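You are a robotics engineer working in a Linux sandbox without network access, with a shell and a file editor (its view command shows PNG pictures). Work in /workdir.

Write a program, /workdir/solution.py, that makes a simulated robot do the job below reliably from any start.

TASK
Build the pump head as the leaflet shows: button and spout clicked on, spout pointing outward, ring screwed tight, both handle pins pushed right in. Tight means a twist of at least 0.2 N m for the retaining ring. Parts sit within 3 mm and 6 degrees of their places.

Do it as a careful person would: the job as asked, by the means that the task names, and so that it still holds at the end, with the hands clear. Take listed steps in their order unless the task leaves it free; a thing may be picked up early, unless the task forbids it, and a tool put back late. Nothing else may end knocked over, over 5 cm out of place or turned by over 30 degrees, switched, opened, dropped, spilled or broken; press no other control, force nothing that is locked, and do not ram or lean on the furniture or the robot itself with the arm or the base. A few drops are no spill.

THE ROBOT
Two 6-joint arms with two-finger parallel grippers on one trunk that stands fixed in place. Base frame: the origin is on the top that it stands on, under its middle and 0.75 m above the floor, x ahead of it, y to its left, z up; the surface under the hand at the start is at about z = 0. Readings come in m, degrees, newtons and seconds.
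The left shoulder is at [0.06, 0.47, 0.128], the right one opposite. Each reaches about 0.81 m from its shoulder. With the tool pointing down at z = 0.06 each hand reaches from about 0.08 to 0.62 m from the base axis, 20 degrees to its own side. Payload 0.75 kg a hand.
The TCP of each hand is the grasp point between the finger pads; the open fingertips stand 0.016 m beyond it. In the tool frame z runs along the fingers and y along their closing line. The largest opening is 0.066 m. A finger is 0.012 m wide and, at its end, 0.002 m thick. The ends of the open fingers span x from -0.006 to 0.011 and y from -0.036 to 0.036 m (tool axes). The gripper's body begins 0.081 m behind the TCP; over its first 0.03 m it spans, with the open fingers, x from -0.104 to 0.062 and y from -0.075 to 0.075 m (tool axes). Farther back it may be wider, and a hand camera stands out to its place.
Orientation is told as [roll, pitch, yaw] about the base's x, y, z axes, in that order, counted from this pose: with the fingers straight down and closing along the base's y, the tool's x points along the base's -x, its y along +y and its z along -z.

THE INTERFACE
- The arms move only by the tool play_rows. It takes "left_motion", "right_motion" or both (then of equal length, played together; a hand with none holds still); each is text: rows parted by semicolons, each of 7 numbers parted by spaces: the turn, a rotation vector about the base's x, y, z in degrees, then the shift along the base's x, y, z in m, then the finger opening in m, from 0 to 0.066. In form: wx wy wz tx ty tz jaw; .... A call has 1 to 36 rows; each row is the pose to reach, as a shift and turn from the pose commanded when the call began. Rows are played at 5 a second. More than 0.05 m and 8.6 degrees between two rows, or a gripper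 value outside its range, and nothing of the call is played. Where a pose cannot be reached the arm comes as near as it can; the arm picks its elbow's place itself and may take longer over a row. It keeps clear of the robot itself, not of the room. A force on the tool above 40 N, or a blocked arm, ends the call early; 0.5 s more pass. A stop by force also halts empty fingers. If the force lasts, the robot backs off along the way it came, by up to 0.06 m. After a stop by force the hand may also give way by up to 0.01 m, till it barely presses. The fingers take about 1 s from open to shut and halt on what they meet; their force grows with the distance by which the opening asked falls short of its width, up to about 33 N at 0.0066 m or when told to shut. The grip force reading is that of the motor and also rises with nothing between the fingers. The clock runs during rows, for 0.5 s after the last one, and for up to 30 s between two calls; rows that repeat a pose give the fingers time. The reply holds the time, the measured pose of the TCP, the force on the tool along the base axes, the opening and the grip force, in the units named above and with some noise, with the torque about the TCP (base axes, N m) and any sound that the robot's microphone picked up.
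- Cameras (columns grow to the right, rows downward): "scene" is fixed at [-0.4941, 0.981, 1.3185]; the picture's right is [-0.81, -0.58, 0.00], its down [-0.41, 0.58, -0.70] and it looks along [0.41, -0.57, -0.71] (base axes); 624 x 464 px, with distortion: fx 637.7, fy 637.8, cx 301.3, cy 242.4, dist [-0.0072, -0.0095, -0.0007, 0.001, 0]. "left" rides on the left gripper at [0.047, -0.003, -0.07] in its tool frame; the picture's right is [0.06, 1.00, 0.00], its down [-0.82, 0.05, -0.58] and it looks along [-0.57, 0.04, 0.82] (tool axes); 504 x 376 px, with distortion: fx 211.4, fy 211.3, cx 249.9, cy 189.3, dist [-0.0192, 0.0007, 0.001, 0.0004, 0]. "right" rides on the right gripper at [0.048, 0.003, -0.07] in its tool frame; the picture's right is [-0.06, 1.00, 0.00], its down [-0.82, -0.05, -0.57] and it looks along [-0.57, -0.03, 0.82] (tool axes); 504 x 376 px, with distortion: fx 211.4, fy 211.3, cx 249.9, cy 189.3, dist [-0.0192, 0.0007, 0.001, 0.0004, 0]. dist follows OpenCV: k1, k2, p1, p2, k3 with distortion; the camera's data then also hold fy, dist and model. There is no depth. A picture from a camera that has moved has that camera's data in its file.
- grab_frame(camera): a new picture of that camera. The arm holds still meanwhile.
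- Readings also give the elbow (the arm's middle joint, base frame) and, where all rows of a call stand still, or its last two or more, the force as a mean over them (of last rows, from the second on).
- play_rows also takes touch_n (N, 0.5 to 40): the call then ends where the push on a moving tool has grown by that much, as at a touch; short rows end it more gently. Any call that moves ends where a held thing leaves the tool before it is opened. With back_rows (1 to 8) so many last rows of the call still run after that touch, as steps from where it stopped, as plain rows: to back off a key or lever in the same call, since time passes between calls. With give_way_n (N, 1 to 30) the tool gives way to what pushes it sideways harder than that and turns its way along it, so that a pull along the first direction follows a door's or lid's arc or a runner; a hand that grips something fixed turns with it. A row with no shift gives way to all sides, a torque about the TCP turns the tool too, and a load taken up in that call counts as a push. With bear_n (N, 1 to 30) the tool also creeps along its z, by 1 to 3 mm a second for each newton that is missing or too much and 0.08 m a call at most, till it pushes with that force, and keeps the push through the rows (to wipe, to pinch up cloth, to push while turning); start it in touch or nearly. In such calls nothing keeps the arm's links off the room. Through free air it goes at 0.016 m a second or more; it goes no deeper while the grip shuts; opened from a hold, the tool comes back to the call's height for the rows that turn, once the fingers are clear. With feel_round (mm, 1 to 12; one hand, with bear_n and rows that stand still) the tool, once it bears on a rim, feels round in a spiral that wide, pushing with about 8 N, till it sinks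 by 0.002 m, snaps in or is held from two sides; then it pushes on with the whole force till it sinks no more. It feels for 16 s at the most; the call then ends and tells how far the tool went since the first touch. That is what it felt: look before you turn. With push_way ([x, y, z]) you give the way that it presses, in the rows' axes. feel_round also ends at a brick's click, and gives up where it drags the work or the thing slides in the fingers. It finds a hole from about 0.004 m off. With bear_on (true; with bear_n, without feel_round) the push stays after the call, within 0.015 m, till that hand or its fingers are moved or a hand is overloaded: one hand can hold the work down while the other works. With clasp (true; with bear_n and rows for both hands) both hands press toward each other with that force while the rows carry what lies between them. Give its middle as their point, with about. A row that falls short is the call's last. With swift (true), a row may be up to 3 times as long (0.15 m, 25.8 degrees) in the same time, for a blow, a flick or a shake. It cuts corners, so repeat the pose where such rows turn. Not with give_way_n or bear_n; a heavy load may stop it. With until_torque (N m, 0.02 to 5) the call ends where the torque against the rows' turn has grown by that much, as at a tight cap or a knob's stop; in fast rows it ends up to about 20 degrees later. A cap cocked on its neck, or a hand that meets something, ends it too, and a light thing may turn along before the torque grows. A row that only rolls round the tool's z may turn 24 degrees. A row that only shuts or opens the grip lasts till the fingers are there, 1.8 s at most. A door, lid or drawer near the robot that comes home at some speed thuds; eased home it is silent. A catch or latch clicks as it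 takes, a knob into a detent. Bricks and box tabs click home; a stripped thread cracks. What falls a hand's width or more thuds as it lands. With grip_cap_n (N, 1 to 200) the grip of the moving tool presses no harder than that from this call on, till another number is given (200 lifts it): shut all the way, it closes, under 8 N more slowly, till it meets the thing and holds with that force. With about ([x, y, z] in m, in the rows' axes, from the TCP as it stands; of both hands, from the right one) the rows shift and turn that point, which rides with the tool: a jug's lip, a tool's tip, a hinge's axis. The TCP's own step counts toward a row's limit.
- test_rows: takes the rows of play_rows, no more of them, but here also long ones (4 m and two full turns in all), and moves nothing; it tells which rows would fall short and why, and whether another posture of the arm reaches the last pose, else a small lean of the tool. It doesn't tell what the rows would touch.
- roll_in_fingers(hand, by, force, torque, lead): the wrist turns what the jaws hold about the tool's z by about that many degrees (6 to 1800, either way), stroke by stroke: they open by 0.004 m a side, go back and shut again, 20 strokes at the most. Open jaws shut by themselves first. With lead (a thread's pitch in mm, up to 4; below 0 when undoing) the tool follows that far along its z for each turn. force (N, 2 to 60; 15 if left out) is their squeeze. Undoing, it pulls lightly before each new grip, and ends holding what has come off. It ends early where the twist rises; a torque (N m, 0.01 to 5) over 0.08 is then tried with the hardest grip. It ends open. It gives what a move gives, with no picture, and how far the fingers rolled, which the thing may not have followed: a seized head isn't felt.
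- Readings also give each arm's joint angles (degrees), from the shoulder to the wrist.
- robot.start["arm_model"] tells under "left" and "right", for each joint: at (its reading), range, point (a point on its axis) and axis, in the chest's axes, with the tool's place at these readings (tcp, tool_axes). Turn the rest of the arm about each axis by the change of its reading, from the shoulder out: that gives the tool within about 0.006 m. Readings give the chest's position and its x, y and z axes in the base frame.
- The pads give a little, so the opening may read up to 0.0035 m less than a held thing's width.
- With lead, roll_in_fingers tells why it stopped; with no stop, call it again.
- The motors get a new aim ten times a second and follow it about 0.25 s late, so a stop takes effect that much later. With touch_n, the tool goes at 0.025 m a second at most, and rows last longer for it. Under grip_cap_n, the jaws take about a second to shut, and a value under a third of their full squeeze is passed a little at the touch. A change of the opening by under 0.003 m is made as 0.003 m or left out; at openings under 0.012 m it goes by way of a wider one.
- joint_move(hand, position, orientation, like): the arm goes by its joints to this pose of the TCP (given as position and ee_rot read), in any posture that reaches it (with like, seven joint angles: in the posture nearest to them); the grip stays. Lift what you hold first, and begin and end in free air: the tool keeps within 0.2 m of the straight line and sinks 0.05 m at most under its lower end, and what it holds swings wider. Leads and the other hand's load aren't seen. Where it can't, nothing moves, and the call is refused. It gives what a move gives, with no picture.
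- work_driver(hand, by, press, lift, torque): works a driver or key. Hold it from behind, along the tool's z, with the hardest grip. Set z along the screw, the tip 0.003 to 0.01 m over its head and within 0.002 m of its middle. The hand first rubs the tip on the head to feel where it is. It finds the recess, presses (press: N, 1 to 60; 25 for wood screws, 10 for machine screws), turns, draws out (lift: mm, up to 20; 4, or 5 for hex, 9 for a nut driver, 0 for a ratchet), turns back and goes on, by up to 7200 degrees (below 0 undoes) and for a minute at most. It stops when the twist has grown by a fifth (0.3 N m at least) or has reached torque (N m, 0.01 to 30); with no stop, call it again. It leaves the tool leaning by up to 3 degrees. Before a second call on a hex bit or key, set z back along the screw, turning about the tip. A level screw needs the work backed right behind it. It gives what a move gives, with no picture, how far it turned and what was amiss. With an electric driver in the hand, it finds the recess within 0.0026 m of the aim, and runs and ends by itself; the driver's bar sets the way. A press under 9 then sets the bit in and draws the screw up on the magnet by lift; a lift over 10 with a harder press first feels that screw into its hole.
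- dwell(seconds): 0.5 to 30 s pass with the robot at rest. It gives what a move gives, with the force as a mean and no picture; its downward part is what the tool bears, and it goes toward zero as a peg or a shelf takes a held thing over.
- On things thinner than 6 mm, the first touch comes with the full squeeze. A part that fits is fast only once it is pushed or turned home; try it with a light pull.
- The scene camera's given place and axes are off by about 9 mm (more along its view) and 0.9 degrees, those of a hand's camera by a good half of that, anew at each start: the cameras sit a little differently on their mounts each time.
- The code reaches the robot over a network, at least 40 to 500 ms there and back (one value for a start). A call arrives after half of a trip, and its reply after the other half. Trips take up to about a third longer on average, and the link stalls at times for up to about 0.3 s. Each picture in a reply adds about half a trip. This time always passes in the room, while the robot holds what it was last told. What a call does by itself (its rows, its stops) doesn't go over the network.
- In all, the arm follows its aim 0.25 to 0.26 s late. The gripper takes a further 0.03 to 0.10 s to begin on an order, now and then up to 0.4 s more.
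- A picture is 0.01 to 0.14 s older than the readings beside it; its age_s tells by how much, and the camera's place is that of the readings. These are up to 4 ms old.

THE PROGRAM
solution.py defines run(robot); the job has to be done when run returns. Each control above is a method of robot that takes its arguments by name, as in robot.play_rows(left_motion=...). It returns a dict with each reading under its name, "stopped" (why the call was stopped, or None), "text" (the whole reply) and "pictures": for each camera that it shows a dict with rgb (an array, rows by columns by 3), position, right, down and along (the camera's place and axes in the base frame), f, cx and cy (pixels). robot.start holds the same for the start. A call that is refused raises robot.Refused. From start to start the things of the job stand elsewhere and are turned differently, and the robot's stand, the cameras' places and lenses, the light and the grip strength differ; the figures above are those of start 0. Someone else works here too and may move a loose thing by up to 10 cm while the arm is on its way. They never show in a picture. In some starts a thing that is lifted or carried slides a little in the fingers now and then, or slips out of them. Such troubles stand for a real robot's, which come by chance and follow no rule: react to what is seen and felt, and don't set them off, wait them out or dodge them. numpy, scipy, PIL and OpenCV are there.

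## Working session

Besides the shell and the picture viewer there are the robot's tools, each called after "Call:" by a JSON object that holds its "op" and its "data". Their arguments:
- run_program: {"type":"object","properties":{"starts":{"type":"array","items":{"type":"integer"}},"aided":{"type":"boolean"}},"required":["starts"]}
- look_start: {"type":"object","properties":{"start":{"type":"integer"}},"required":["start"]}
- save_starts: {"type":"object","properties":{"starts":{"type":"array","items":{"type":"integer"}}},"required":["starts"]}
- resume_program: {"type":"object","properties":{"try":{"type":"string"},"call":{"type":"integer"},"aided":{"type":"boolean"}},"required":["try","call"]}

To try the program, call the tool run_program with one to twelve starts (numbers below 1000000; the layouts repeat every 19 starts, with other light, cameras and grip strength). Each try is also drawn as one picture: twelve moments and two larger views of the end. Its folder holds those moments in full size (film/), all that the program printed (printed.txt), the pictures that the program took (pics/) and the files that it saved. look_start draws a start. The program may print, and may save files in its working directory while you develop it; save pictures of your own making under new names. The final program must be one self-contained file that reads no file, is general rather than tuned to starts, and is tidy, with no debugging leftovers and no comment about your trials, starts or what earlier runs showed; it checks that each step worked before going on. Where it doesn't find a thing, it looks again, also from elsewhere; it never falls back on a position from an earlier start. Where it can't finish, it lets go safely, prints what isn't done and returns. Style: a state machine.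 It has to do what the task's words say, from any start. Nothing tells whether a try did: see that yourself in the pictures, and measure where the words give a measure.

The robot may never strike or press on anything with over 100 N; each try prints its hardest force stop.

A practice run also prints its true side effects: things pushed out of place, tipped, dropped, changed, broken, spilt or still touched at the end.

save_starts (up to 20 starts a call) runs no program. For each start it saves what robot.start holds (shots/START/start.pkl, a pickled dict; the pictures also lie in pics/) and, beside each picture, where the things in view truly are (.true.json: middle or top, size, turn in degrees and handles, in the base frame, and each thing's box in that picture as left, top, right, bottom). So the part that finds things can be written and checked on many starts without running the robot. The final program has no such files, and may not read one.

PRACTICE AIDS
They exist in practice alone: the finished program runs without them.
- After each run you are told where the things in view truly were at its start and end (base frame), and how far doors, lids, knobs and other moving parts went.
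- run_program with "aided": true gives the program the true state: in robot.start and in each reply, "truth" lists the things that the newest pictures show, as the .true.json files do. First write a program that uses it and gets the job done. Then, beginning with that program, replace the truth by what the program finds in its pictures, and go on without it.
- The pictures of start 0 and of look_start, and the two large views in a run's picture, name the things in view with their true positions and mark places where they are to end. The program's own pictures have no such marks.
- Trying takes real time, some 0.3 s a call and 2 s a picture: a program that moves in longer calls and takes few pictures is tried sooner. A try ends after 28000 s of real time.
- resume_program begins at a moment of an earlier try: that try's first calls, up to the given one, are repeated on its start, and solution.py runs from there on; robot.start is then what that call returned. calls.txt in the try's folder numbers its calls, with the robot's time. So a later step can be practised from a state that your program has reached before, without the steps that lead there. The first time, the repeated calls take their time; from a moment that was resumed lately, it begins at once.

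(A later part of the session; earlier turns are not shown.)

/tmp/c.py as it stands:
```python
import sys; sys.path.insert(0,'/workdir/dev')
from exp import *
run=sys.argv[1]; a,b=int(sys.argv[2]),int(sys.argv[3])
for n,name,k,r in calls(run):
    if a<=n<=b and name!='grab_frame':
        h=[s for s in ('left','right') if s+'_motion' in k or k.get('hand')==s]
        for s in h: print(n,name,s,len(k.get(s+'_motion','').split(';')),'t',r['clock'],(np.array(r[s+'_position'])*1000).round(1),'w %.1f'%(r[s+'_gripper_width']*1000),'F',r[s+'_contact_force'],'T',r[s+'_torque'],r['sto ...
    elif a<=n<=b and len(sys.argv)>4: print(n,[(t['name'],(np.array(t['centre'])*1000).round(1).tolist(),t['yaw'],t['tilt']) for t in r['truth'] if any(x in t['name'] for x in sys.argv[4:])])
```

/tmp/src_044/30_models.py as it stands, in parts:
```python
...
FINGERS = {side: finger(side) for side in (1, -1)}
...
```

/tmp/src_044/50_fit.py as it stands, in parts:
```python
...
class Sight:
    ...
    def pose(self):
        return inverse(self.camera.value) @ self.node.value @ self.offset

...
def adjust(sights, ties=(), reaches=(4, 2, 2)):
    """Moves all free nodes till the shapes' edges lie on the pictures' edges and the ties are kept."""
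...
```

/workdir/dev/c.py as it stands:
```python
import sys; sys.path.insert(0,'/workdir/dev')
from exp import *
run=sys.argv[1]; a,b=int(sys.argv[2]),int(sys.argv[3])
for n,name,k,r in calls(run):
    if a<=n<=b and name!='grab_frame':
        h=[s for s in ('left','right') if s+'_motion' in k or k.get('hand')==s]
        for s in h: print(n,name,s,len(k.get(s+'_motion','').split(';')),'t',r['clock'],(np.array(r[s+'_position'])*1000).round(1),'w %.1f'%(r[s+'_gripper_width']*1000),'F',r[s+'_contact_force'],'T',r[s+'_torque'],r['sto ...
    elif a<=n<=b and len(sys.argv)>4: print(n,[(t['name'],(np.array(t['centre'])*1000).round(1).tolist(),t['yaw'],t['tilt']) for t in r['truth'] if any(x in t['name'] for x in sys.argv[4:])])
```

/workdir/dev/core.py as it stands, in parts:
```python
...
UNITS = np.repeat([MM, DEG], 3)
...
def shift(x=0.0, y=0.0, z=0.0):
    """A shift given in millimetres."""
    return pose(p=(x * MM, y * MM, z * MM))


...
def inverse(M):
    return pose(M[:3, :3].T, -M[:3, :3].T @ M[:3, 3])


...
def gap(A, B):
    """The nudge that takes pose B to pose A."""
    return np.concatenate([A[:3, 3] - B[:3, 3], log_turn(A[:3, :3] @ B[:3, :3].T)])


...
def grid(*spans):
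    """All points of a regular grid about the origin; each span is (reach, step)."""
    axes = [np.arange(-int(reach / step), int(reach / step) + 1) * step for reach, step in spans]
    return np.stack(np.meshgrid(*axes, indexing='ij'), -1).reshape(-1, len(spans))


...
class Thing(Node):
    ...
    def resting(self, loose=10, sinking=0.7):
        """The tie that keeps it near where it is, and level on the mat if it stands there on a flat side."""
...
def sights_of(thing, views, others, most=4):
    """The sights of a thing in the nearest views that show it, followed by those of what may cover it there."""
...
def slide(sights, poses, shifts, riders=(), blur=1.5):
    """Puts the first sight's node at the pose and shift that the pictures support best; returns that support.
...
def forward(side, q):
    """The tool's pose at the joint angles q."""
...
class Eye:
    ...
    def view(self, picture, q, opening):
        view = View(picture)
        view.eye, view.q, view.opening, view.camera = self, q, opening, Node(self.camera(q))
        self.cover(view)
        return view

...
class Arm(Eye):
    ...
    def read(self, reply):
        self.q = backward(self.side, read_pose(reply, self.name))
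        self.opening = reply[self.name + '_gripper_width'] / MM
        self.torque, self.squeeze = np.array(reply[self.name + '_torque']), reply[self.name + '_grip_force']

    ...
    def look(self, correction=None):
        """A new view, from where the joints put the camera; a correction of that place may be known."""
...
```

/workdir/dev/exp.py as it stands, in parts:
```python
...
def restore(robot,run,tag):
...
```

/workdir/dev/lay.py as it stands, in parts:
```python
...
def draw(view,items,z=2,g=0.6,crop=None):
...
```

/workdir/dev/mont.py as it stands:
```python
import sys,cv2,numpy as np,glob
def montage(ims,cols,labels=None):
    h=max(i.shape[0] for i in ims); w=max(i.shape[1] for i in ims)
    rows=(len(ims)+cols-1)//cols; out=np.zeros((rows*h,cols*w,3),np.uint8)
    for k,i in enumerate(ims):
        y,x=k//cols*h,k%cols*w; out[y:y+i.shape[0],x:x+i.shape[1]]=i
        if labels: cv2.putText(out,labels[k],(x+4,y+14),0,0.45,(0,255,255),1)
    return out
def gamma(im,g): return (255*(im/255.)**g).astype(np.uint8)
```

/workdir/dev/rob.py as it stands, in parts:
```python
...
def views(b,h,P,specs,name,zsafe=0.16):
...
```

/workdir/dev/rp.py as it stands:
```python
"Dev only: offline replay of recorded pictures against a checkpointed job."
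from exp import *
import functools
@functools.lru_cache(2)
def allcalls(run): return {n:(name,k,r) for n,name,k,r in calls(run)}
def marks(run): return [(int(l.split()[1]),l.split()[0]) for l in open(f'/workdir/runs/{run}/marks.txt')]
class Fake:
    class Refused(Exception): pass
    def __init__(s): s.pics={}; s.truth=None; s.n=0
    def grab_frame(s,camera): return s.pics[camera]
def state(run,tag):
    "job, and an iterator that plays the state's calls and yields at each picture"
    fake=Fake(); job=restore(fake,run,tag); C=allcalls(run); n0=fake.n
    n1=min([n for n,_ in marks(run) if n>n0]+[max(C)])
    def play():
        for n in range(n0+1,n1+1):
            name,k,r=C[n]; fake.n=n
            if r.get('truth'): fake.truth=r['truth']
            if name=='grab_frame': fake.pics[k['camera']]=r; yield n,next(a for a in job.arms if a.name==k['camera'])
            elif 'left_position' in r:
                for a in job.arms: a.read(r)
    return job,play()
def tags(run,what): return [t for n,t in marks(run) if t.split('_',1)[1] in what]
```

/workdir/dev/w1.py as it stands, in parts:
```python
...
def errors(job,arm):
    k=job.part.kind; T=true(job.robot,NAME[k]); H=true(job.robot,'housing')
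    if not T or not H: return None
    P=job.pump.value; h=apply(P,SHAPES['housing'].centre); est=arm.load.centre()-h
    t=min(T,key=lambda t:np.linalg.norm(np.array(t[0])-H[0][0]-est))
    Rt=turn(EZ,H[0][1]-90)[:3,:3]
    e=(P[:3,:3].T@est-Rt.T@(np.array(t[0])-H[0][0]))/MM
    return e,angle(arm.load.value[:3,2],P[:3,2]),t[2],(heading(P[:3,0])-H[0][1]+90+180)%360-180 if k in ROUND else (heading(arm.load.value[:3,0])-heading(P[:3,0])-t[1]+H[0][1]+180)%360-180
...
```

```bash
cd /workdir/dev; export OMP_NUM_THREADS=1 OPENBLAS_NUM_THREADS=1 PYTHONPATH=.:$PYTHONPATH; cat > pv.py <<'E'
"pv.py RUN n n n: the dev run's pictures at these calls"
from rp import *
from mont import *
ims=[];names=[]
for a in sys.argv[1:]:
    if '_start' in a: run=a; continue
    name,k,r=allcalls(run)[int(a)]; ims.append(cv2.resize(gamma(r['pictures'][k['camera']]['rgb'][...,::-1].copy(),0.6),None,fx=1.3,fy=1.3,interpolation=cv2.INTER_CUBIC)); names.append(run[-3:]+' '+a)
cv2.imwrite('/workdir/v/fp.png',montage(ims,3,names))
E
grep -n "take.*housing" ../runs/044_start*/log.txt | cut -c1-140; python3 c.py 044_start91 660 680 housing | cut -c1-150;  python3 c.py 044_start91 392 400 housing | cut -c1-150; grep "call\|==" ../runs/044_start91/log.txt | sed -n '1,200p' | grep arrange
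```

```text
../runs/044_start102/log.txt:16:    take right housing w 53.8 z [-0.32  0.05 -0.94] held [-0.5  0.1  1.3 -0.4 -1.3 -0.3]
../runs/044_start102/log.txt:113:    take right housing w 59.8 z [ 0.08  0.18 -0.98] held [-0.   0.  -0.3 -0.3  1.  -0.1]
../runs/044_start102/log.txt:121:    take right housing w 59.3 z [ 0.11  0.15 -0.98] held [-0.6  0.   0.1 -0.1  0.1  0. ]
../runs/044_start102/log.txt:144:    take right housing w 59.5 z [-0.08  0.14 -0.99] held [0.1 0.  0.6 0.  0.5 0.1]
../runs/044_start102/log.txt:184:    take right housing w 59.8 z [-0.05  0.16 -0.99] held [-0.7  0.   0.7 -0.  -0.1 -0.1]
../runs/044_start102/log.txt:206:    take right housing w 59.3 z [-0.   -0.01 -1.  ] held [-0.5  0.   0.2 -0.2 -0.  -0.1]
../runs/044_start104/log.txt:16:    take right housing w 54.0 z [-0.08  0.15 -0.99] held [ 0.7  0.  -0.1 -0.3  0.5  0.1]
../runs/044_start104/log.txt:149:    take right housing w 59.5 z [-0.   -0.02 -1.  ] held [ 0.5  0.   0.2 -0.1  0.1 -0.3]
../runs/044_start104/log.txt:196:    take left housing w 59.5 z [-0.    0.02 -1.  ] held [ 0.5 -0.   0.2  0.1  0.2 -0. ]
../runs/044_start104/log.txt:221:    take left housing w 59.8 z [-0.    0.01 -1.  ] held [-0.  -0.  -0.7  0.  -0.2 -0. ]
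../runs/044_start112/log.txt:132:    take left housing w 59.7 z [-0.    0.01 -1.  ] held [-0.6 -0.   0.1  0.2  0.1 -0.1]
../runs/044_start112/log.txt:174:    take left housing w 59.4 z [ 0.01  0.01 -1.  ] held [-0.4  0.   0.4 -0.1 -0.3 -0.4]
../runs/044_start112/log.txt:196:    take left housing w 59.4 z [-0.01  0.01 -1.  ] held [-0.3 -0.  -0.   0.1 -0.  -0.1]
../runs/044_start112/log.txt:218:    take right housing w 59.7 z [-0.   -0.01 -1.  ] held [ 0.4 -0.   0.3  0.1  0.1 -0.1]
../runs/044_start112/log.txt:240:    take right housing w 59.7 z [-0.   -0.02 -1.  ] held [-0.5 -0.   0.2  0.1  0.  -0.2]
../runs/044_start89/log.txt:16:    take right housing w 54.2 z [-0.33  0.   -0.94] held [-0.7  0.   2.4 -0.2 -0.3 -0.1]
../runs/044_start89/log.txt:113:    take right housing w 59.8 z [-0.   -0.01 -1.  ] held [-0.   0.  -0.5 -0.1 -0.2 -0.5]
../runs/044_start89/log.txt:137:    take right housing w 59.8 z [-0.01  0.   -1.  ] held [-0.8  0.   0.3 -0.2 -0.4  0.3]
../runs/044_start89/log.txt:190:    take right housing w 59.5 z [-0.01 -0.02 -1.  ] held [-0.2  0.  -0.2 -0.2  0.1  0.1]
../runs/044_start89/log.txt:212:    take right housing w 59.5 z [-0.01 -0.01 -1.  ] held [ 0.1  0.  -0.7 -0.1  0.1  0.2]
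../runs/044_start90/log.txt:112:    take left housing w 59.8 z [ 0.01  0.01 -1.  ] held [-0.7  0.   0.2 -0.3 -0.2  0. ]
../runs/044_start90/log.txt:135:    take right housing w 59.8 z [-0.   -0.01 -1.  ] held [ 0.1 -0.   0.5 -0.  -0.2 -0.3]
../runs/044_start90/log.txt:175:    take right housing w 59.6 z [-0.   -0.01 -1.  ] held [-1.1  0.   0.4 -0.1 -0.3 -0.2]
../runs/044_start90/log.txt:203:    take right housing w 59.6 z [-0.01 -0.01 -1.  ] held [-0.6  0.   1.8 -0.2 -0.1  0.1]
../runs/044_start91/log.txt:128:    take left housing w 59.5 z [-0.01  0.01 -1.  ] held [-0.3 -0.   1.2  0.1 -0.3  0. ]
../runs/044_start91/log.txt:152:    take right housing w 58.8 z [-0.01 -0.01 -1.  ] held [-0.2  0.   0.9 -0.1 -0.1 -0. ]
../runs/044_start91/log.txt:160:    take !! the fingers closed to 0.0 mm on the housing right housing w 0.0 z [-0.01 -0.   -1.  ] held 
../runs/044_start91/log.txt:165:    take !! the housing is not where it was right housing w 66.0 z [-0.01 -0.02 -1.  ] held 
../runs/044_start91/log.txt:173:    take right housing w 59.5 z [-0.01 -0.02 -1.  ] held [-0.4  0.  -1.9 -0.  -0.1  0.6]
../runs/044_start91/log.txt:213:    take !! the fingers closed to 39.6 mm on the housing right housing w 39.6 z [ 0.    0.01 -1.  ] held 
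../runs/044_start91/log.txt:219:    take right housing w 58.8 z [-0.01 -0.01 -1.  ] held [-0.3  0.  -0.2 -0.1 -0.4  0.3]
../runs/044_start91/log.txt:242:    take !! the fingers closed to 39.4 mm on the housing right housing w 39.4 z [-0.    0.01 -1.  ] held 
../runs/044_start91/log.txt:248:    take left housing w 59.5 z [-0.01  0.   -1.  ] held [-0.3  0.  -0.7 -0.1 -0.2 -0. ]
../runs/044_start92/log.txt:129:    take left housing w 59.7 z [ 0.    0.01 -1.  ] held [-0.1 -0.   0.   0.  -0.1 -0.2]
../runs/044_start92/log.txt:207:    take right housing w 59.4 z [ 0.   -0.02 -1.  ] held [ 0.  -0.  -0.1  0.   0.   0.3]
../runs/044_start92/log.txt:241:    take right housing w 59.8 z [-0.01 -0.01 -1.  ] held [ 0.3  0.   0.9 -0.   0.  -0.1]
../runs/044_start92/log.txt:249:    take right housing w 59.8 z [-0.01 -0.02 -1.  ] held [-0.6 -0.  -0.2  0.1 -0.2 -0.1]
../runs/044_start94/log.txt:66:    take left housing w 54.4 z [ 0. -0. -1.] held [-0.2 -0.1  0.   0.3 -0.2 -0.2]
../runs/044_start94/log.txt:113:    take right housing w 59.7 z [-0.01 -0.01 -1.  ] held [-0.5  0.   1.  -0.1 -0.3 -0.3]
../runs/044_start96/log.txt:85:    take left housing w 54.0 z [ 0.  0. -1.] held [-1.  -0.   1.1  0.1 -0.2 -0.2]
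../runs/044_start96/log.txt:181:    take left housing w 59.7 z [-0.01  0.01 -1.  ] held [ 0.3 -0.   0.4  0.1 -0.2 -0.3]
../runs/044_start96/log.txt:205:    take right housing w 60.0 z [ 0.01 -0.01 -1.  ] held [-0.5 -0.   0.   0.2 -0.5  0. ]
../runs/044_start98/log.txt:16:    take left housing w 54.0 z [-0.08 -0.14 -0.99] held [ 0.8  0.   0.9 -0.2  0.1 -0.1]
../runs/044_start98/log.txt:129:    take left housing w 59.6 z [ 0.    0.02 -1.  ] held [0.  0.  0.7 0.  0.  0.2]
../runs/044_start98/log.txt:189:    take left housing w 59.5 z [-0.01  0.01 -1.  ] held [-0.2 -0.   0.8  0.   0.2 -0.1]
../runs/044_start98/log.txt:211:    take left housing w 59.6 z [-0.02  0.01 -1.  ] held [-0.5 -0.   0.5  0.1 -0.1 -0. ]
660 [('pump housing', [274.0, -14.0, 27.0], 153.0, 0)]
661 play_rows left 12 t 1186.9 [286.   91.2 134.3] w 21.6 F [3.3, -4.6, -2.9] T [-0.18, -0.02, 0.02]  []
662 play_rows left 12 t 1189.9 [342.9 367.9 218.7] w 21.6 F [6.8, -2.2, 2.2] T [-0.11, -0.16, 0.0]  []
663 play_rows left 11 t 1192.7 [306.  452.6 239.5] w 21.6 F [3.1, 0.4, 0.6] T [0.0, 0.01, -0.06]  []
664 play_rows right 12 t 1195.8 [210.4 -74.1 160. ] w 65.8 F [-4.6, -6.7, -1.9] T [0.14, -0.04, -0.04]  []
665 play_rows right 12 t 1198.9 [262.  -39.5 139.8] w 65.8 F [-5.2, -8.1, -1.9] T [0.05, 0.0, -0.01]  []
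666 play_rows right 11 t 1201.7 [280.5 -35.8 130.8] w 65.8 F [3.1, 3.8, 1.1] T [-0.16, 0.06, -0.02]  []
667 [('pump housing', [274.0, -14.0, 27.0], 153.0, 0)]
668 play_rows right 7 t 1204.7 [277.7 -12.3 103.3] w 65.8 F [-2.8, -5.6, -2.1] T [0.17, -0.03, 0.02]  []
669 [('pump housing', [274.0, -14.0, 27.0], 153.0, 0)]
670 play_rows right 5 t 1206.7 [277.5 -13.1  94.3] w 65.8 F [-3.4, -6.2, -3.2] T [0.19, -0.04, -0.02]  []
671 play_rows right 7 t 1208.7 [277.9 -11.8  83.7] w 66.0 F [2.1, 2.2, 5.3] T [0.0, 0.23, 0.09]  []
672 play_rows right 5 t 1210.3 [277.9 -11.8  83.8] w 65.8 F [-1.4, -2.9, 1.5] T [0.12, 0.12, 0.0]  []
673 play_rows right 5 t 1212.0 [278.4 -10.9  84.3] w 66.0 F [5.1, 8.3, 7.7] T [-0.27, 0.42, 0.03]  []
674 play_rows right 5 t 1213.6 [278.2 -10.8  84.5] w 65.8 F [-1.9, -5.1, 1.3] T [0.12, 0.11, 0.02]  []
675 play_rows right 5 t 1215.2 [278.5 -10.7  84.4] w 66.0 F [1.7, 3.1, 5.1] T [-0.03, 0.11, 0.06]  []
676 play_rows right 3 t 1216.8 [278.9 -10.6  84.5] w 39.6 F [2.1, 5.3, 4.5] T [-0.17, 0.2, -0.01]  []
677 joint_move left 1 t 1217.7 [305.4 452.6 239.8] w 21.6 F [0.5, -0.4, -0.3] T [0.0, 0.01, -0.02]  []
678 play_rows right 3 t 1218.9 [279.  -10.6  85.2] w 39.6 F [0.0, 0.5, -0.9] T [-0.15, 0.15, -0.01]  []
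679 play_rows right 3 t 1220.3 [278.8  -9.9  85.2] w 47.5 F [1.3, 0.6, 1.0] T [-0.18, -0.01, -0.02]  []
680 play_rows right 8 t 1222.5 [276.  -12.7 115.9] w 47.5 F [-3.4, -6.6, -2.6] T [0.13, -0.11, 0.02]  []
392 play_rows left 5 t 720.4 [352.4  49.5  71.1] w 66.0 F [1.6, -4.5, 0.1] T [0.19, 0.06, 0.0]  []
393 play_rows left 3 t 721.9 [352.3  49.5  71.2] w 59.5 F [-0.4, 0.3, 0.7] T [-0.01, -0.17, 0.0]  []
394 play_rows left 5 t 723.5 [351.6  50.9  76.6] w 59.5 F [-0.2, -0.3, -4.1] T [0.04, -0.07, 0.02]  []
395 [('pump housing', [352.0, 54.0, 33.0], 121.0, 1)]
396 play_rows left 11 t 727.2 [339.4  37.8 111.7] w 59.5 F [-2.4, 5.1, -2.2] T [0.13, 0.02, 0.02]  []
397 play_rows left 10 t 729.8 [297.6   1.2 111.3] w 59.5 F [-6.2, 12.0, -4.5] T [-0.06, -0.07, 0.02]  []
398 play_rows left 10 t 732.4 [288.1  -6.3  80.3] w 59.5 F [3.1, -8.5, -0.9] T [0.22, 0.04, -0.01]  []
399 [('pump housing', [291.0, 1.0, 36.0], -90.0, 1)]
400 play_rows left 7 t 735.2 [289.3  -5.2  73. ] w 59.5 F [-3.9, 8.2, -4.4] T [-0.14, -0.07, -0.03]  []
== 48 t 93.1 arrange ['valve']
== 66 t 147.8 arrange ['valve']
== 107 t None arrange ['spring']
== 149 t None arrange ['bellows']
== 194 t None arrange ['button']
== 238 t None arrange ['ring']
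== 383 t None arrange ['spout']
== 476 t None arrange ['handle']
== 512 t None arrange ['handle']
== 533 t 974.8 arrange ['handle']
== 548 t None arrange ['handle']
== 615 t None arrange ['pin']
== 660 t None arrange ['pin']
== 681 t 1223.4 arrange ['pin']
== 754 t None arrange ['pinch']
== 775 t 1381.9 arrange ['pinch']
== 843 t 1531.6 arrange ['pinch']
== 898 t None arrange ['pinch']
```

```bash
cd /workdir/dev; export OMP_NUM_THREADS=1 OPENBLAS_NUM_THREADS=1 PYTHONPATH=.:$PYTHONPATH; cat ../src/50_fit.py; cat > e8.py <<'E'
from rp import *
np.set_printoptions(precision=2,suppress=True,linewidth=170)
job,it=state(sys.argv[1],sys.argv[2]); views=[]; t=job.pump
for a in job.arms: print(a.name,a.errors.value/DEG,gap(a.mount.value,a.given_mount)/UNITS)
for n,a in it:
    views.append(a.look()); print(n,a.name,'read',forward(a.side,a.q)[:3,3]/MM,'true',a.pose()[:3,3]/MM,a.q/DEG)
    M0=t.value.copy()
    for dz in (-15,-12,-9,-6,-3,0,3,6,9):
        t.value=shift(z=dz)@pose(p=[0,0,-M0[2,3]])@M0; sights=sights_of(t,views,[t])
        s=slide(sights,[t.value],grid((20,1.5),(20,1.5),(0,1))*MM); adjust(sights,[t.resting(sinking=3)])
        print('  ',dz,'%.3f'%s,t.value[:3,3]/MM,np.array([x.score for x in sights]))
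    t.value=M0
    if len(views)==2: break
E
python3 e8.py 044_start91 476_arrange
```

```text
# ---------------------------------------------------------------------------- fitting models to edges

MOST = 100                                                   # pixels; a longer outline tells no more than this


class Node:
    """A pose that an adjustment may change."""
    size = 6
    step = staticmethod(nudge)

    def __init__(self, value, free=True):
        self.value, self.free = value.copy(), free


class Numbers(Node):
    """Plain numbers that an adjustment may change."""
    step = staticmethod(np.add)

    def __init__(self, values):
        self.size = len(values)
        super().__init__(np.array(values, float))


WORLD = Node(np.eye(4), free=False)


class Sight:
    """A shape, placed on a node by an offset, as one view shows it. With no weight it only covers others."""

    def __init__(self, view, shape, node, offset=np.eye(4), weight=1.0, camera=None, choose=None, most=np.inf):
        self.view, self.shape, self.node, self.offset, self.weight = view, shape, node, offset, weight
        self.camera, self.choose, self.most = camera or view.camera, choose, most
        self.count, self.score = 0, 0.0

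    def pose(self):
        return inverse(self.camera.value) @ self.node.value @ self.offset

    def trace(self, others, spacing=2.5):
        """Takes the edge points that should be visible now; returns their directions.

        The walls of a glossy thing mirror the mat, so there only the edges of its upper faces are trusted."""
        self.edge, self.t, contour = self.view.outline(self.shape, self.pose(), others, spacing)
        self.points, directions = self.shape.on_edges(self.edge, self.t)
        self.clear = np.where(self.shape.glossy[self.edge], self.shape.topside[self.edge], contour)
        self.trust = np.where(self.clear, 1, 0.4)
        if self.choose:
            self.trust = self.trust * self.choose(self.points, contour)
        self.trust = self.trust / max(1, self.trust.sum() * spacing / self.most)
        self.count = self.trust.sum()
        return directions

    def upper_dots(self, others, most=200):
        """The visible dots on the shape's upward faces, in the camera's frame."""
        shape, M = self.shape, self.pose()
        k = np.flatnonzero(shape.normals[shape.dot_face] @ (self.node.value @ self.offset)[2, :3] > 0.4)
        k = k[::1 + len(k) // most]
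        points = apply(M, shape.dots[k])
        return points[self.view.shows(points, [shape.triangles(M), *others])]

    def paint_marks(self, others):
        """How well the picture suits the paint at each visible dot of the shape, but for those on glossy walls."""
        shape, M = self.shape, self.pose()
        faces, points = shape.dot_face[shape.few], apply(M, shape.dots[shape.few])
        seen = self.view.shows(points, [shape.triangles(M), *others])
        seen &= (shape.paint[faces] != PAINTS.index('gloss')) | (shape.normals[faces, 2] > 0.5)
        columns, rows = self.view.project(points[seen]).round().astype(int).T
        return self.view.paints()[rows, columns, shape.paint[faces[seen]]] / 255

    def search(self, others, reach):
        M, directions = self.pose(), self.trace(others)
        if self.count:
            self.uv, self.normal = self.view.normals(apply(M, self.points), directions @ M[:3, :3].T)
            self.offsets, self.strengths = self.view.edge_peaks(self.uv, self.normal, reach)

    def equations(self, width):
        """The least-squares term of the edge points, each matched with its likeliest edge."""
        P = apply(self.pose(), self.points)
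        misses = self.offsets - np.sum((self.view.project(P) - self.uv) * self.normal, 1)[:, None]
        liking = self.strengths / (1 + (misses / width) ** 2)
        best = np.arange(len(P)), liking.argmax(1)
        miss = misses[best]
        weight = self.weight * self.trust * liking[best] / (1 + (miss / width) ** 2) / (1 + width ** 2)
        self.score = float(self.trust @ (self.strengths[best] * np.exp(-0.8 * miss ** 2)) / self.count)
        n = self.normal * self.view.focal
        pull = np.c_[n, -np.sum(n * P[:, :2], 1) / P[:, 2]] / P[:, 2:] @ self.camera.value[:3, :3].T
        world = apply(self.camera.value, P)
        nodes = [node for node in (self.node, self.camera) if node.free]
        slopes = [np.c_[pull, np.cross(world - n.value[:3, 3], pull)] * (1 if n is self.node else -1) for n in nodes]
        return nodes, np.hstack(slopes) if nodes else None, miss, weight


class Tie:
    """Something known beforehand: misses(), in standard deviations, should be small."""

    def __init__(self, nodes, misses):
        self.nodes, self.misses = [node for node in nodes if node.free], misses

    def slopes(self):
        now, columns = self.misses(), []
        for node in self.nodes:
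            value = node.value
            for step in np.eye(node.size) * 1e-6:
                node.value = node.step(value, step)
                columns.append((now - self.misses()) / 1e-6)
            node.value = value
        return np.array(columns).reshape(-1, len(now)).T


def tie(node, M, sigma, on=WORLD):
    """The node stands at pose M in the frame of another; sigma is in mm and degrees, in that frame's axes."""
    return Tie([node, on], lambda: gap(inverse(on.value) @ node.value, M) / (UNITS * sigma))


def solve(terms):
    """One least-squares step; each term holds free nodes, slopes, misses and weights."""
    nodes = list(dict.fromkeys(node for term in terms for node in term[0]))
    ends = np.cumsum([0] + [node.size for node in nodes])
    place = {node: np.arange(start, start + node.size) for node, start in zip(nodes, ends)}
    normal, right = np.eye(ends[-1]) * 1e-3, np.zeros(ends[-1])
    for group, slopes, misses, weights in terms:
        if group:
            k = np.concatenate([place[node] for node in group])
            normal[np.ix_(k, k)] += (slopes.T * weights) @ slopes
            right[k] += slopes.T @ (weights * misses)
    step = np.linalg.solve(normal, right)
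    for node, k in place.items():
        node.value = node.step(node.value, step[k])


def adjust(sights, ties=(), reaches=(4, 2, 2)):
    """Moves all free nodes till the shapes' edges lie on the pictures' edges and the ties are kept."""
    for reach in reaches:
        for sight, others in covering(sights):
            sight.search(others, reach)
        slopes = [t.slopes() for t in ties]
        for width in np.maximum(reach * np.array([0.6, 0.35, 0.2, 0.2]), 0.5):
            solve([s.equations(width) for s in sights if s.weight and s.count]
                  + [(t.nodes, slope, t.misses(), 1) for t, slope in zip(ties, slopes)])


def improve(sights, ties, search, margin, judges):
    """Adjusts anew after a search; keeps the outcome only if the judging sights score better by a margin."""
    poses, score = {node: node.value for s in sights for node in (s.node, s.camera)}, mean_score(judges)
    scores = {sight: (sight.score, sight.count) for sight in sights}
    search()
    adjust(sights, ties)
    if mean_score(judges) > score + margin:
        return True
    for node in poses:
        node.value = poses[node]
    for sight in sights:
        sight.score, sight.count = scores[sight]
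    return False


def covering(sights):
    """Each sight that has weight, with the triangles of the other shapes that may cover it in its view."""
    poses = [s.pose() for s in sights]
    centres = np.array([apply(M, s.shape.centre) for s, M in zip(sights, poses)])
    sizes = np.arcsin(np.minimum([s.shape.radius for s in sights] / np.linalg.norm(centres, axis=1), 1))
    near = np.arccos(np.clip(unit(centres) @ unit(centres).T, -1, 1)) < sizes + sizes[:, None]
    for sight, row in zip(sights, near):
        if sight.weight:
            yield sight, [s.shape.triangles(M) for s, M, close in zip(sights, poses, row)
                          if close and s.view is sight.view and s is not sight]


def mean_score(sights):
    return sum(s.score * s.count for s in sights) / (sum(s.count for s in sights) + 1e-9)
left [-1.1  -0.37  0.19  2.58  1.21 -0.43  0.54 -0.07  0.   -0.02] [ 1.6  -2.2  -7.44 -0.96 -0.1  -0.55]
right [-0.35 -0.28  1.77  1.27 -1.83  1.36  0.65  0.02 -0.   -0.34] [-6.76  7.03  4.38  0.49  0.16  0.65]
483 right read [299.5 -22.4 126.4] true [297.96 -22.54 115.09] [ 62.16  31.86  62.97  -0.78  85.24 135.72]
   -15 0.740 [290.55  -1.52 -15.18] [0.19]
   -12 0.733 [289.81   1.31 -10.23] [0.19]
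   -9 0.746 [289.09   1.46  -7.38] [0.21]
   -6 0.818 [292.51   3.01  -2.69] [0.29]
   -3 0.904 [291.79   2.94  -0.82] [0.39]
   0 0.877 [293.16   3.7   -0.62] [0.32]
   3 0.782 [292.65   3.91   0.72] [0.35]
   6 0.675 [294.14   4.24   4.53] [0.23]
   9 0.525 [294.78   5.36   6.44] [0.22]
485 right read [294.8   1.2 108.3] true [293.36   0.97  96.7 ] [ 63.69  37.27  57.07  -0.48  86.17 137.23]
   -15 0.617 [290.56  -3.48 -14.89] [0.14 0.15]
   -12 0.649 [289.24   1.64  -9.69] [0.16 0.18]
   -9 0.682 [289.03   1.42  -7.75] [0.18 0.2 ]
   -6 0.778 [292.22   4.4   -3.6 ] [0.28 0.28]
   -3 0.863 [292.41   4.08  -1.49] [0.35 0.29]
   0 0.875 [292.73   3.83  -0.53] [0.35 0.33]
   3 0.769 [292.78   3.8    0.53] [0.32 0.35]
   6 0.617 [294.33   4.33   4.16] [0.24 0.23]
   9 0.469 [294.64   6.18   7.2 ] [0.18 0.22]
```

```bash
cd /workdir/dev; export OMP_NUM_THREADS=1 OPENBLAS_NUM_THREADS=1 PYTHONPATH=.:$PYTHONPATH; python3 pv.py 044_start91 485 490 521 669 395 391 2>&1 | tail -1;  python3 c.py 044_start91 385 393 housing | cut -c1-150; python3 c.py 044_start91 548 562 housing | cut -c1-150;  python3 c.py 044_start91 681 692 housing | cut -c1-150; python3 c.py 044_start91 760 770 housing | cut -c1-150
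```

```text
KeyError: 'camera'
385 play_rows left 12 t 709.2 [370.6  80.7 125.7] w 66.0 F [0.5, -1.4, 3.1] T [0.11, 0.16, 0.02]  []
386 play_rows left 11 t 712.0 [357.1  68.9 120.7] w 66.0 F [-3.3, 5.4, -3.3] T [-0.23, -0.07, -0.01]  []
387 [('pump housing', [353.0, 53.0, 27.0], 121.0, 0)]
388 play_rows left 6 t 714.7 [350.7  49.6  95.7] w 66.0 F [-5.1, 7.2, -2.6] T [-0.17, -0.07, -0.03]  []
389 [('pump housing', [353.0, 53.0, 27.0], 121.0, 0)]
390 play_rows left 6 t 716.8 [351.6  50.3  85. ] w 66.0 F [-3.0, 4.4, -1.8] T [-0.17, -0.1, -0.01]  []
391 play_rows left 7 t 718.8 [352.   50.   71.5] w 66.0 F [0.7, -0.3, -0.5] T [-0.15, -0.02, -0.03]  []
392 play_rows left 5 t 720.4 [352.4  49.5  71.1] w 66.0 F [1.6, -4.5, 0.1] T [0.19, 0.06, 0.0]  []
393 play_rows left 3 t 721.9 [352.3  49.5  71.2] w 59.5 F [-0.4, 0.3, 0.7] T [-0.01, -0.17, 0.0]  []
548 [('pump housing', [304.0, -34.0, 27.0], -95.0, 0)]
549 play_rows right 8 t 1008.3 [284.8 -43.  141.3] w 66.0 F [-4.9, -9.1, -3.1] T [0.12, -0.08, 0.04]  []
550 play_rows right 7 t 1010.3 [310.  -55.3 126.3] w 66.0 F [-1.3, -2.3, -2.2] T [0.14, 0.0, -0.01]  []
551 [('pump housing', [304.0, -34.0, 27.0], -95.0, 0)]
552 play_rows right 6 t 1013.3 [308.3 -34.5 103.8] w 66.0 F [-2.2, -3.6, -1.7] T [-0.06, 0.1, -0.05]  []
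553 [('pump housing', [304.0, -34.0, 27.0], -95.0, 0)]
554 play_rows right 6 t 1015.5 [308.6 -33.1  94.7] w 66.0 F [-3.8, -6.2, -2.2] T [0.14, -0.05, -0.01]  []
555 play_rows right 5 t 1017.1 [307.9 -32.1  94.7] w 66.0 F [-0.1, 1.1, -1.1] T [-0.09, 0.0, -0.02]  []
556 play_rows right 8 t 1019.3 [308.2 -31.1  77.6] w 66.0 F [3.9, 8.9, 1.4] T [-0.13, 0.15, -0.02]  []
557 play_rows right 5 t 1021.0 [307.4 -32.6  78.1] w 66.0 F [-2.7, -6.7, -2.3] T [0.17, -0.03, 0.01]  []
558 play_rows right 5 t 1022.6 [307.3 -31.2  78.5] w 66.0 F [2.1, 4.2, 0.1] T [-0.08, 0.08, 0.0]  []
559 play_rows right 3 t 1024.0 [307.3 -31.2  78.5] w 59.5 F [5.7, 10.8, 3.7] T [-0.18, 0.15, 0.01]  []
560 play_rows right 5 t 1025.7 [307.2 -30.6  84.7] w 59.5 F [3.6, 5.3, -0.6] T [-0.15, 0.15, 0.0]  []
561 [('pump housing', [306.0, -33.0, 33.0], -95.0, 0)]
562 play_rows right 12 t 1029.7 [298.5 -28.1 117. ] w 59.5 F [7.4, 15.1, -1.0] T [-0.16, 0.11, -0.01]  []
681 joint_move right 1 t 1223.4 [276.2 -12.7 116.1] w 47.5 F [-0.2, 0.9, -0.8] T [0.07, -0.08, 0.01]  []
682 play_rows right 6 t 1227.4 [282.  -29.4 131.8] w 65.5 F [1.4, 0.0, -0.2] T [0.06, 0.01, 0.0]  []
683 [('pump housing', [279.0, -11.0, 27.0], 153.0, 0)]
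684 play_rows right 7 t 1230.4 [283.4 -10.  105.8] w 65.5 F [-2.9, -8.3, -3.1] T [0.18, -0.06, -0.04]  []
685 [('pump housing', [279.0, -11.0, 27.0], 153.0, 0)]
686 play_rows right 6 t 1232.6 [281.4 -10.3  94. ] w 65.5 F [-2.1, -4.0, -3.7] T [0.2, -0.04, 0.03]  []
687 play_rows right 5 t 1234.2 [282.6  -9.   94.2] w 65.5 F [2.1, 5.5, 0.6] T [-0.12, 0.14, 0.01]  []
688 play_rows right 7 t 1236.2 [282.5  -9.8  81.3] w 65.5 F [-4.2, -7.3, -2.0] T [0.21, -0.04, 0.0]  []
689 play_rows right 5 t 1237.9 [282.2  -8.8  80.7] w 65.8 F [0.0, 0.3, 2.6] T [0.07, 0.16, -0.02]  []
690 play_rows right 5 t 1239.5 [282.1  -8.8  80.8] w 65.8 F [0.1, -3.3, -0.5] T [0.17, 0.03, 0.04]  []
691 play_rows right 5 t 1241.1 [282.1  -8.8  80.9] w 65.5 F [-2.1, -2.2, -0.9] T [0.16, -0.01, 0.03]  []
692 play_rows right 5 t 1242.7 [282.2  -8.2  80.6] w 65.8 F [0.0, 1.9, 1.2] T [-0.07, 0.14, 0.0]  []
760 play_rows right 13 t 1360.0 [278.2 -21.3 129.9] w 66.0 F [0.8, 0.2, -0.8] T [0.12, 0.03, 0.01]  []
761 [('pump housing', [273.0, 0.0, 27.0], -150.0, 0)]
762 play_rows right 6 t 1362.8 [277.7   0.2 104.5] w 66.0 F [-0.9, -0.6, -0.9] T [0.01, 0.07, -0.03]  []
763 [('pump housing', [273.0, 0.0, 27.0], -150.0, 0)]
764 play_rows right 6 t 1365.0 [277.7   1.2  95.8] w 66.0 F [0.6, 3.5, 0.6] T [-0.18, 0.03, 0.04]  []
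765 play_rows right 7 t 1367.0 [277.6   1.2  83.9] w 66.0 F [1.1, 3.6, 2.7] T [-0.09, 0.21, -0.01]  []
766 play_rows right 5 t 1368.7 [277.5   1.7  84. ] w 66.0 F [-2.2, -5.1, 0.3] T [0.15, 0.06, 0.06]  []
767 play_rows right 5 t 1370.3 [277.3   1.4  83.9] w 66.0 F [0.0, -1.5, 2.5] T [0.06, -0.01, 0.06]  []
768 play_rows right 5 t 1371.9 [277.5   2.5  84. ] w 66.0 F [4.5, 7.3, 4.6] T [-0.27, 0.13, 0.03]  []
769 play_rows right 5 t 1373.6 [277.2   2.3  84.3] w 65.8 F [-1.2, -5.4, 0.1] T [0.19, 0.05, -0.02]  []
770 play_rows right 3 t 1375.2 [275.7   2.6  84.3] w 39.4 F [3.3, 5.6, 3.5] T [-0.25, -0.02, 0.02]  []
```

```bash
cd /workdir/dev; export OMP_NUM_THREADS=1 OPENBLAS_NUM_THREADS=1 PYTHONPATH=.:$PYTHONPATH; sed -n 1,29p ../src/30_models.py; cat lay.py; cat > e9.py <<'E'
from rp import *
from lay import draw
np.set_printoptions(precision=2,suppress=True,linewidth=170)
run=sys.argv[1]; job=restore(None,run,'48_arrange'); C=allcalls(run); ims=[]
for a in job.arms:
    ns=[n for n in sorted(C) if C[n][0]=='grab_frame' and C[n][1]['camera']==a.name and n<48]
    for n in (ns[2],):
        a.read(C[n][2]); v=a.view(C[n][2]['pictures'][a.name],a.q,a.opening)
        ims.append(draw(v,[(sh,a.pose()@shift(y=sd*a.opening/2)) for sd,sh in FINGERS.items()],2))
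cv2.imwrite('/workdir/v/fp.png',np.hstack(ims))
E
python3 e9.py 044_start91; cat > e10.py <<'E'
from rp import *
np.set_printoptions(precision=1,suppress=True,linewidth=170)
A=[]
for d in sorted(glob.glob('/workdir/runs/0[34]*_start*')):
    run=d.split('/')[-1]
    if os.path.exists(d+'/state_48_arrange.pkl') and run[:3]>='037':
        for a in restore(None,run,'48_arrange').arms:
            g=gap(inverse(a.given_mount)@a.mount.value,np.eye(4))/UNITS; f=gap(inverse(a.given_mount)@a.fingers_mount,np.eye(4))/UNITS
            A.append(np.r_[g,f]); 
            if abs(g[:3]).max()>7.5: print(run,a.name,g,f)
A=np.array(A); print(A.mean(0),A.std(0))
E
python3 e10.py
```

```text
# --------------------------------------------------------------------------------------------- models

PAINTS = ['black', 'gloss', 'slate', 'grey', 'white', 'steel', 'red', 'orange', 'yellow', 'green']


def finger(side):
    """A finger in the tool's frame when the grip is shut."""
    loops = []
    for z, bulge in ((-80, 0), (-60, 5), (-53, 7), (-47, 6), (-41, 3.2), (-37, 0), (16, 0)):
        d = 16 - z
        far, near, outer = -1.9 - 0.36 * min(d, 72), 7.9 + 0.2 * min(d, 72) + bulge, 2 + 0.43 * min(d, 60)
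        loop = np.array([(far, 0.1 * d, z), (near, 0.12 * d, z), (near, outer, z), (far, outer, z)])
        loops.append((loop * [1, side, 1])[::side])
    return Shape(black=[skin(loops)])


FINGERS = {side: finger(side) for side in (1, -1)}
HAND_BOXES = np.array([[(28, -26, -101), (78, 26, -58)], [(-104, -75, -200), (62, 75, -81)]])   # camera, body
HAND_BODY = Shape(black=[box(*ends.T.ravel()) for ends in HAND_BOXES])


@functools.lru_cache(8)
def hand(opening):
    return HAND_BODY.joined([(shape, shift(y=side * opening / 2)) for side, shape in FINGERS.items()])


@functools.lru_cache(8)
def hand_dots(opening):
    dots = hand(opening).dots
"Loads a layout's recorded pictures as views, with the true poses of the parts."
from core import *; from data import load; from mont import *
import pickle
np.set_printoptions(precision=2,suppress=True,linewidth=200)
def start(s): return pickle.load(open(f'/workdir/shots/{s}/start.pkl','rb'))
def views_of(s,close=True):
    st=start(s); eyes={h:Eye(h,st) for h in SIDES}; V=[]
    for e in load(s):
        if e['kind']!='pic' or not close and not (e['name']=='start' or e['name'].startswith('survey')): continue
        v=eyes[e['hand']].view(e['pic'],backward(SIDES[e['hand']],read_pose(e['read'],e['hand'])),e['read'][e['hand']+'_gripper_width']/MM); v.name=e['hand'][0]+' '+e['name']; v.truth=e['truth'] or []; V.append(v)
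    for h,eye in eyes.items(): eye.sc=eye.find_mount([v for v in V if v.eye is eye][:4])
    return eyes,V
def truth_of(s):
    import json
    out={}
    for t in json.load(open(f'/workdir/shots/{s}/pics/000_scene.true.json'))['things']: out.setdefault(t['name'],[]).append(t)
    return out
def draw(view,items,z=2,g=0.6,crop=None):
    im=cv2.resize((255*(view.rgb[:,:,::-1]/255.)**g).astype(np.uint8),None,fx=z,fy=z,interpolation=cv2.INTER_CUBIC)
    C=inverse(view.camera.value); items=[(s,C@M) for s,M in items]; tr=[s.triangles(M) for s,M in items]
    for i,(s,M) in enumerate(items):
        e,t,c=view.outline(s,M,tr[:i]+tr[i+1:],max(1.2,5/z))
        if not len(e): continue
        uv=(view.project(apply(M,s.on_edges(e,t)[0]))+0.5)*z-0.5
        for p,cc in zip(uv,c): cv2.circle(im,(int(round(p[0]*8)),int(round(p[1]*8))),6,(0,0,255) if cc else (0,255,255),-1,cv2.LINE_AA,3)
    if crop is not None:
        P,n=crop; c=(view.project(apply(C,P))+0.5)*z-0.5; im=cv2.getRectSubPix(im,(n,n),(float(round(c[0])),float(round(c[1]))))
    return im
import models
NAMED={'air valve':'valve','pump spring':'spring','pump bellows':'bellows','pump button':'button','retaining ring':'ring'}
def true_parts(s,truth=None):
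    "name -> pose, as far as the truth tells"
    T={}
    if truth is None:
        for c in ('scene','left','right'):
            import json
            for t in json.load(open(f'/workdir/shots/{s}/pics/000_{c}.true.json'))['things']:
                if not any(np.allclose(t['centre'],u['centre'],atol=0.003) for u in T.get(t['name'],[])): T.setdefault(t['name'],[]).append(t)
    else:
        for t in truth: T.setdefault(t['name'],[]).append(t)
    P={}
    for n,k in NAMED.items():
        for t in T.get(n,[]):
            if t['tilt']<3: P[k]=pose(p=t['centre'][:2]+[max(t['foot_top_z'][0],0)])
    for t in T.get('pump housing',[]): P['housing']=pose(p=t['centre'][:2]+[0])@turn(EZ,t['yaw']-90)@shift(-0.4)
    for t in T.get('carrying handle',[]): P['handle']=pose(p=t['centre'][:2]+[0])@turn(EZ,t['yaw']-90)@shift(33)
    pins=sorted(T.get('handle pin',[]),key=lambda t:t['centre'][1])
    for i,t in enumerate(pins): P[f'pin{i}']=pose(p=t['centre'])@turn(EX,90)@shift(z=-17.5)
    if len(pins)==2 and s!=9: P['tray']=pose(p=[pins[0]['centre'][0]-0.035,pins[0]['centre'][1]+0.064,0])
    return P,T
037_start21 left [ 1.1  3.6 13.   0.7  0.3  0.1] [ 1.   3.5 12.9  0.7  0.3  0.1]
037_start22 left [  0.3  -0.9 -10.6   0.3   0.1  -0.4] [  0.2  -0.9 -10.6   0.3   0.2  -0.3]
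037_start23 left [ 3.7  1.2 11.7 -0.1  0.1  0.5] [ 3.6  1.2 11.7 -0.1  0.1  0.6]
037_start26 left [ 5.5 -0.6  7.8  0.2 -0.2 -0. ] [ 5.5 -0.6  7.8  0.2  0.   0.1]
037_start27 left [  3.1   3.2 -12.    0.6   0.3  -0.5] [  3.    3.2 -11.9   0.6   0.3  -0.4]
037_start29 left [ -3.4  -1.  -12.7   0.1   0.4   0.2] [ -3.6  -1.  -12.7   0.1   0.5   0.2]
037_start36 left [ 1.5  2.7 14.3 -0.6 -0.3  0.1] [ 1.4  2.9 14.4 -0.7 -0.2  0.3]
038_start42 left [-2.8  3.1 11.7 -0.4  0.  -0.9] [-2.8  3.1 11.7 -0.5  0.1 -0.8]
038_start43 left [ 1.   0.7 10.8  0.6 -0.6  0.1] [ 1.2  0.7 10.6  0.7 -0.3  0.1]
038_start44 left [  3.1  -1.1 -12.6   0.3   0.7  -0.3] [  3.   -1.  -12.5   0.3   0.8  -0.2]
038_start44 right [ 0.6 -1.7  9.  -0.5 -0.6  0.2] [ 0.6 -1.7  8.9 -0.5 -0.7  0.1]
038_start45 left [ 0.5  4.3 -8.7 -0.2 -0.1  0. ] [ 0.4  4.4 -8.7 -0.2  0.   0.1]
038_start46 left [-1.7  3.5 -8.4  0.1  0.3 -0.2] [-1.8  3.5 -8.3  0.1  0.3 -0.1]
038_start47 left [ -8.    2.9 -13.5  -0.1   0.1   0.1] [ -8.1   2.9 -13.5  -0.1   0.1   0.2]
038_start48 left [-1.4  5.6  8.3  0.   0.3 -0.4] [-1.5  5.6  8.3 -0.   0.4 -0.3]
038_start49 right [-4.4  4.1 -9.4  0.4 -0.4  0.1] [-4.5  4.  -9.4  0.4 -0.6  0.1]
039_start50 left [-0.4  0.1 -9.8 -0.2  0.6 -0.1] [-0.4  0.1 -9.7 -0.1  0.6 -0. ]
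039_start50 right [  0.4  -2.9 -11.5  -0.1  -0.2   0.1] [  0.3  -2.8 -11.4   0.   -0.3   0.1]
039_start55 right [3.4 3.9 9.5 0.7 0.2 0.2] [3.5 4.1 9.5 0.6 0.2 0.1]
039_start58 left [ 1.5  9.6 -3.6  0.1  0.4  0.1] [ 1.4  9.7 -3.6  0.   0.5  0.2]
040_start60 right [-1.1 -6.4 -8.7  0.4  0.4  0.7] [-1.1 -6.4 -8.7  0.4  0.3  0.6]
040_start61 right [ 1.1 -2.3  7.7  0.  -0.  -0.1] [ 1.  -2.4  7.7  0.  -0.1 -0.1]
040_start62 right [ 3.4 -5.1 -9.  -0.9 -0.3 -0. ] [ 3.4 -5.  -9.  -0.8 -0.4 -0.1]
040_start64 right [ 8.   2.6 10.3 -0.   0.   0.3] [ 7.9  2.7 10.3 -0.1 -0.   0.3]
040_start65 right [-2.7 -1.3 12.3 -0.1  0.   0.2] [-2.9 -1.2 12.4 -0.1 -0.1  0.2]
040_start67 left [-2.7  2.8  8.2  0.1 -0.1 -0.1] [-2.8  2.8  8.2  0.  -0.  -0.1]
042_start74 left [ 0.1  6.2 -8.4  0.5  0.7 -0.6] [-0.1  6.3 -8.4  0.4  0.7 -0.5]
042_start77 right [-2.6  7.9 -6.  -0.1 -0.1 -0.5] [-2.6  8.1 -5.9 -0.1 -0.2 -0.5]
043_start81 left [ 0.7  1.6 -9.8  0.2  0.4 -0.2] [ 0.7  1.7 -9.7  0.1  0.5 -0.2]
043_start82 left [ -1.4   2.4 -10.7   0.3   0.7   0.3] [ -1.4   2.5 -10.6   0.3   0.8   0.4]
043_start82 right [ 0.9 -1.6  7.9 -0.3 -0.1 -0.3] [ 0.9 -1.5  8.  -0.4 -0.2 -0.3]
043_start83 right [-5.3 -2.9  8.3  0.4 -1.  -0.6] [-5.3 -2.8  8.4  0.4 -1.1 -0.6]
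043_start87 left [ -1.5  -0.3 -11.5   0.   -0.1   0.2] [ -1.5  -0.3 -11.4   0.    0.    0.2]
043_start88 left [ 4.7  6.1 -7.7  0.1  1.3  0.1] [ 4.8  6.1 -7.5  0.   1.3  0.1]
043_start88 right [-1.7 -4.9 11.6 -0.  -0.2 -0.1] [-1.8 -4.8 11.6  0.  -0.3 -0.1]
044_start102 left [-2.4  7.9  4.9  0.1  0.2 -0.5] [-2.5  7.9  4.9  0.   0.4 -0.5]
044_start102 right [ 2.4  1.3 11.2  0.6  0.2 -0.3] [ 2.3  1.4 11.2  0.5  0.1 -0.3]
044_start90 right [  3.4   2.6 -10.6  -0.1   0.3  -0.5] [  3.3   2.7 -10.6  -0.    0.2  -0.5]
044_start92 left [ -0.5  -2.2 -10.3  -0.1   0.7  -0.1] [ -0.5  -2.1 -10.3  -0.    0.8  -0. ]
044_start94 right [ 1.7  9.6 -1.  -0.2 -0.3 -0. ] [ 1.8  9.7 -1.  -0.3 -0.4 -0.1]
[ 0.2  1.1 -0.1  0.   0.  -0.   0.1  1.2 -0.  -0.   0.   0. ] [3.  3.  6.7 0.3 0.4 0.3 3.1 3.  6.7 0.3 0.4 0.3]Traceback (most recent call last):
  File "/workdir/dev/e9.py", line 8, in <module>
    a.read(C[n][2]); v=a.view(C[n][2]['pictures'][a.name],a.q,a.opening)
    ~~~~~~^^^^^^^^^
  File "/workdir/dev/core.py", line 1117, in read
    self.q = backward(self.side, read_pose(reply, self.name))
                                 ~~~~~~~~~^^^^^^^^^^^^^^^^^^
  File "/workdir/dev/core.py", line 974, in read_pose
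    R = Rotation.from_euler('xyz', reading[name + '_ee_rot'], degrees=True).as_matrix()
                                   ~~~~~~~^^^^^^^^^^^^^^^^^^
KeyError: 'left_ee_rot'
```

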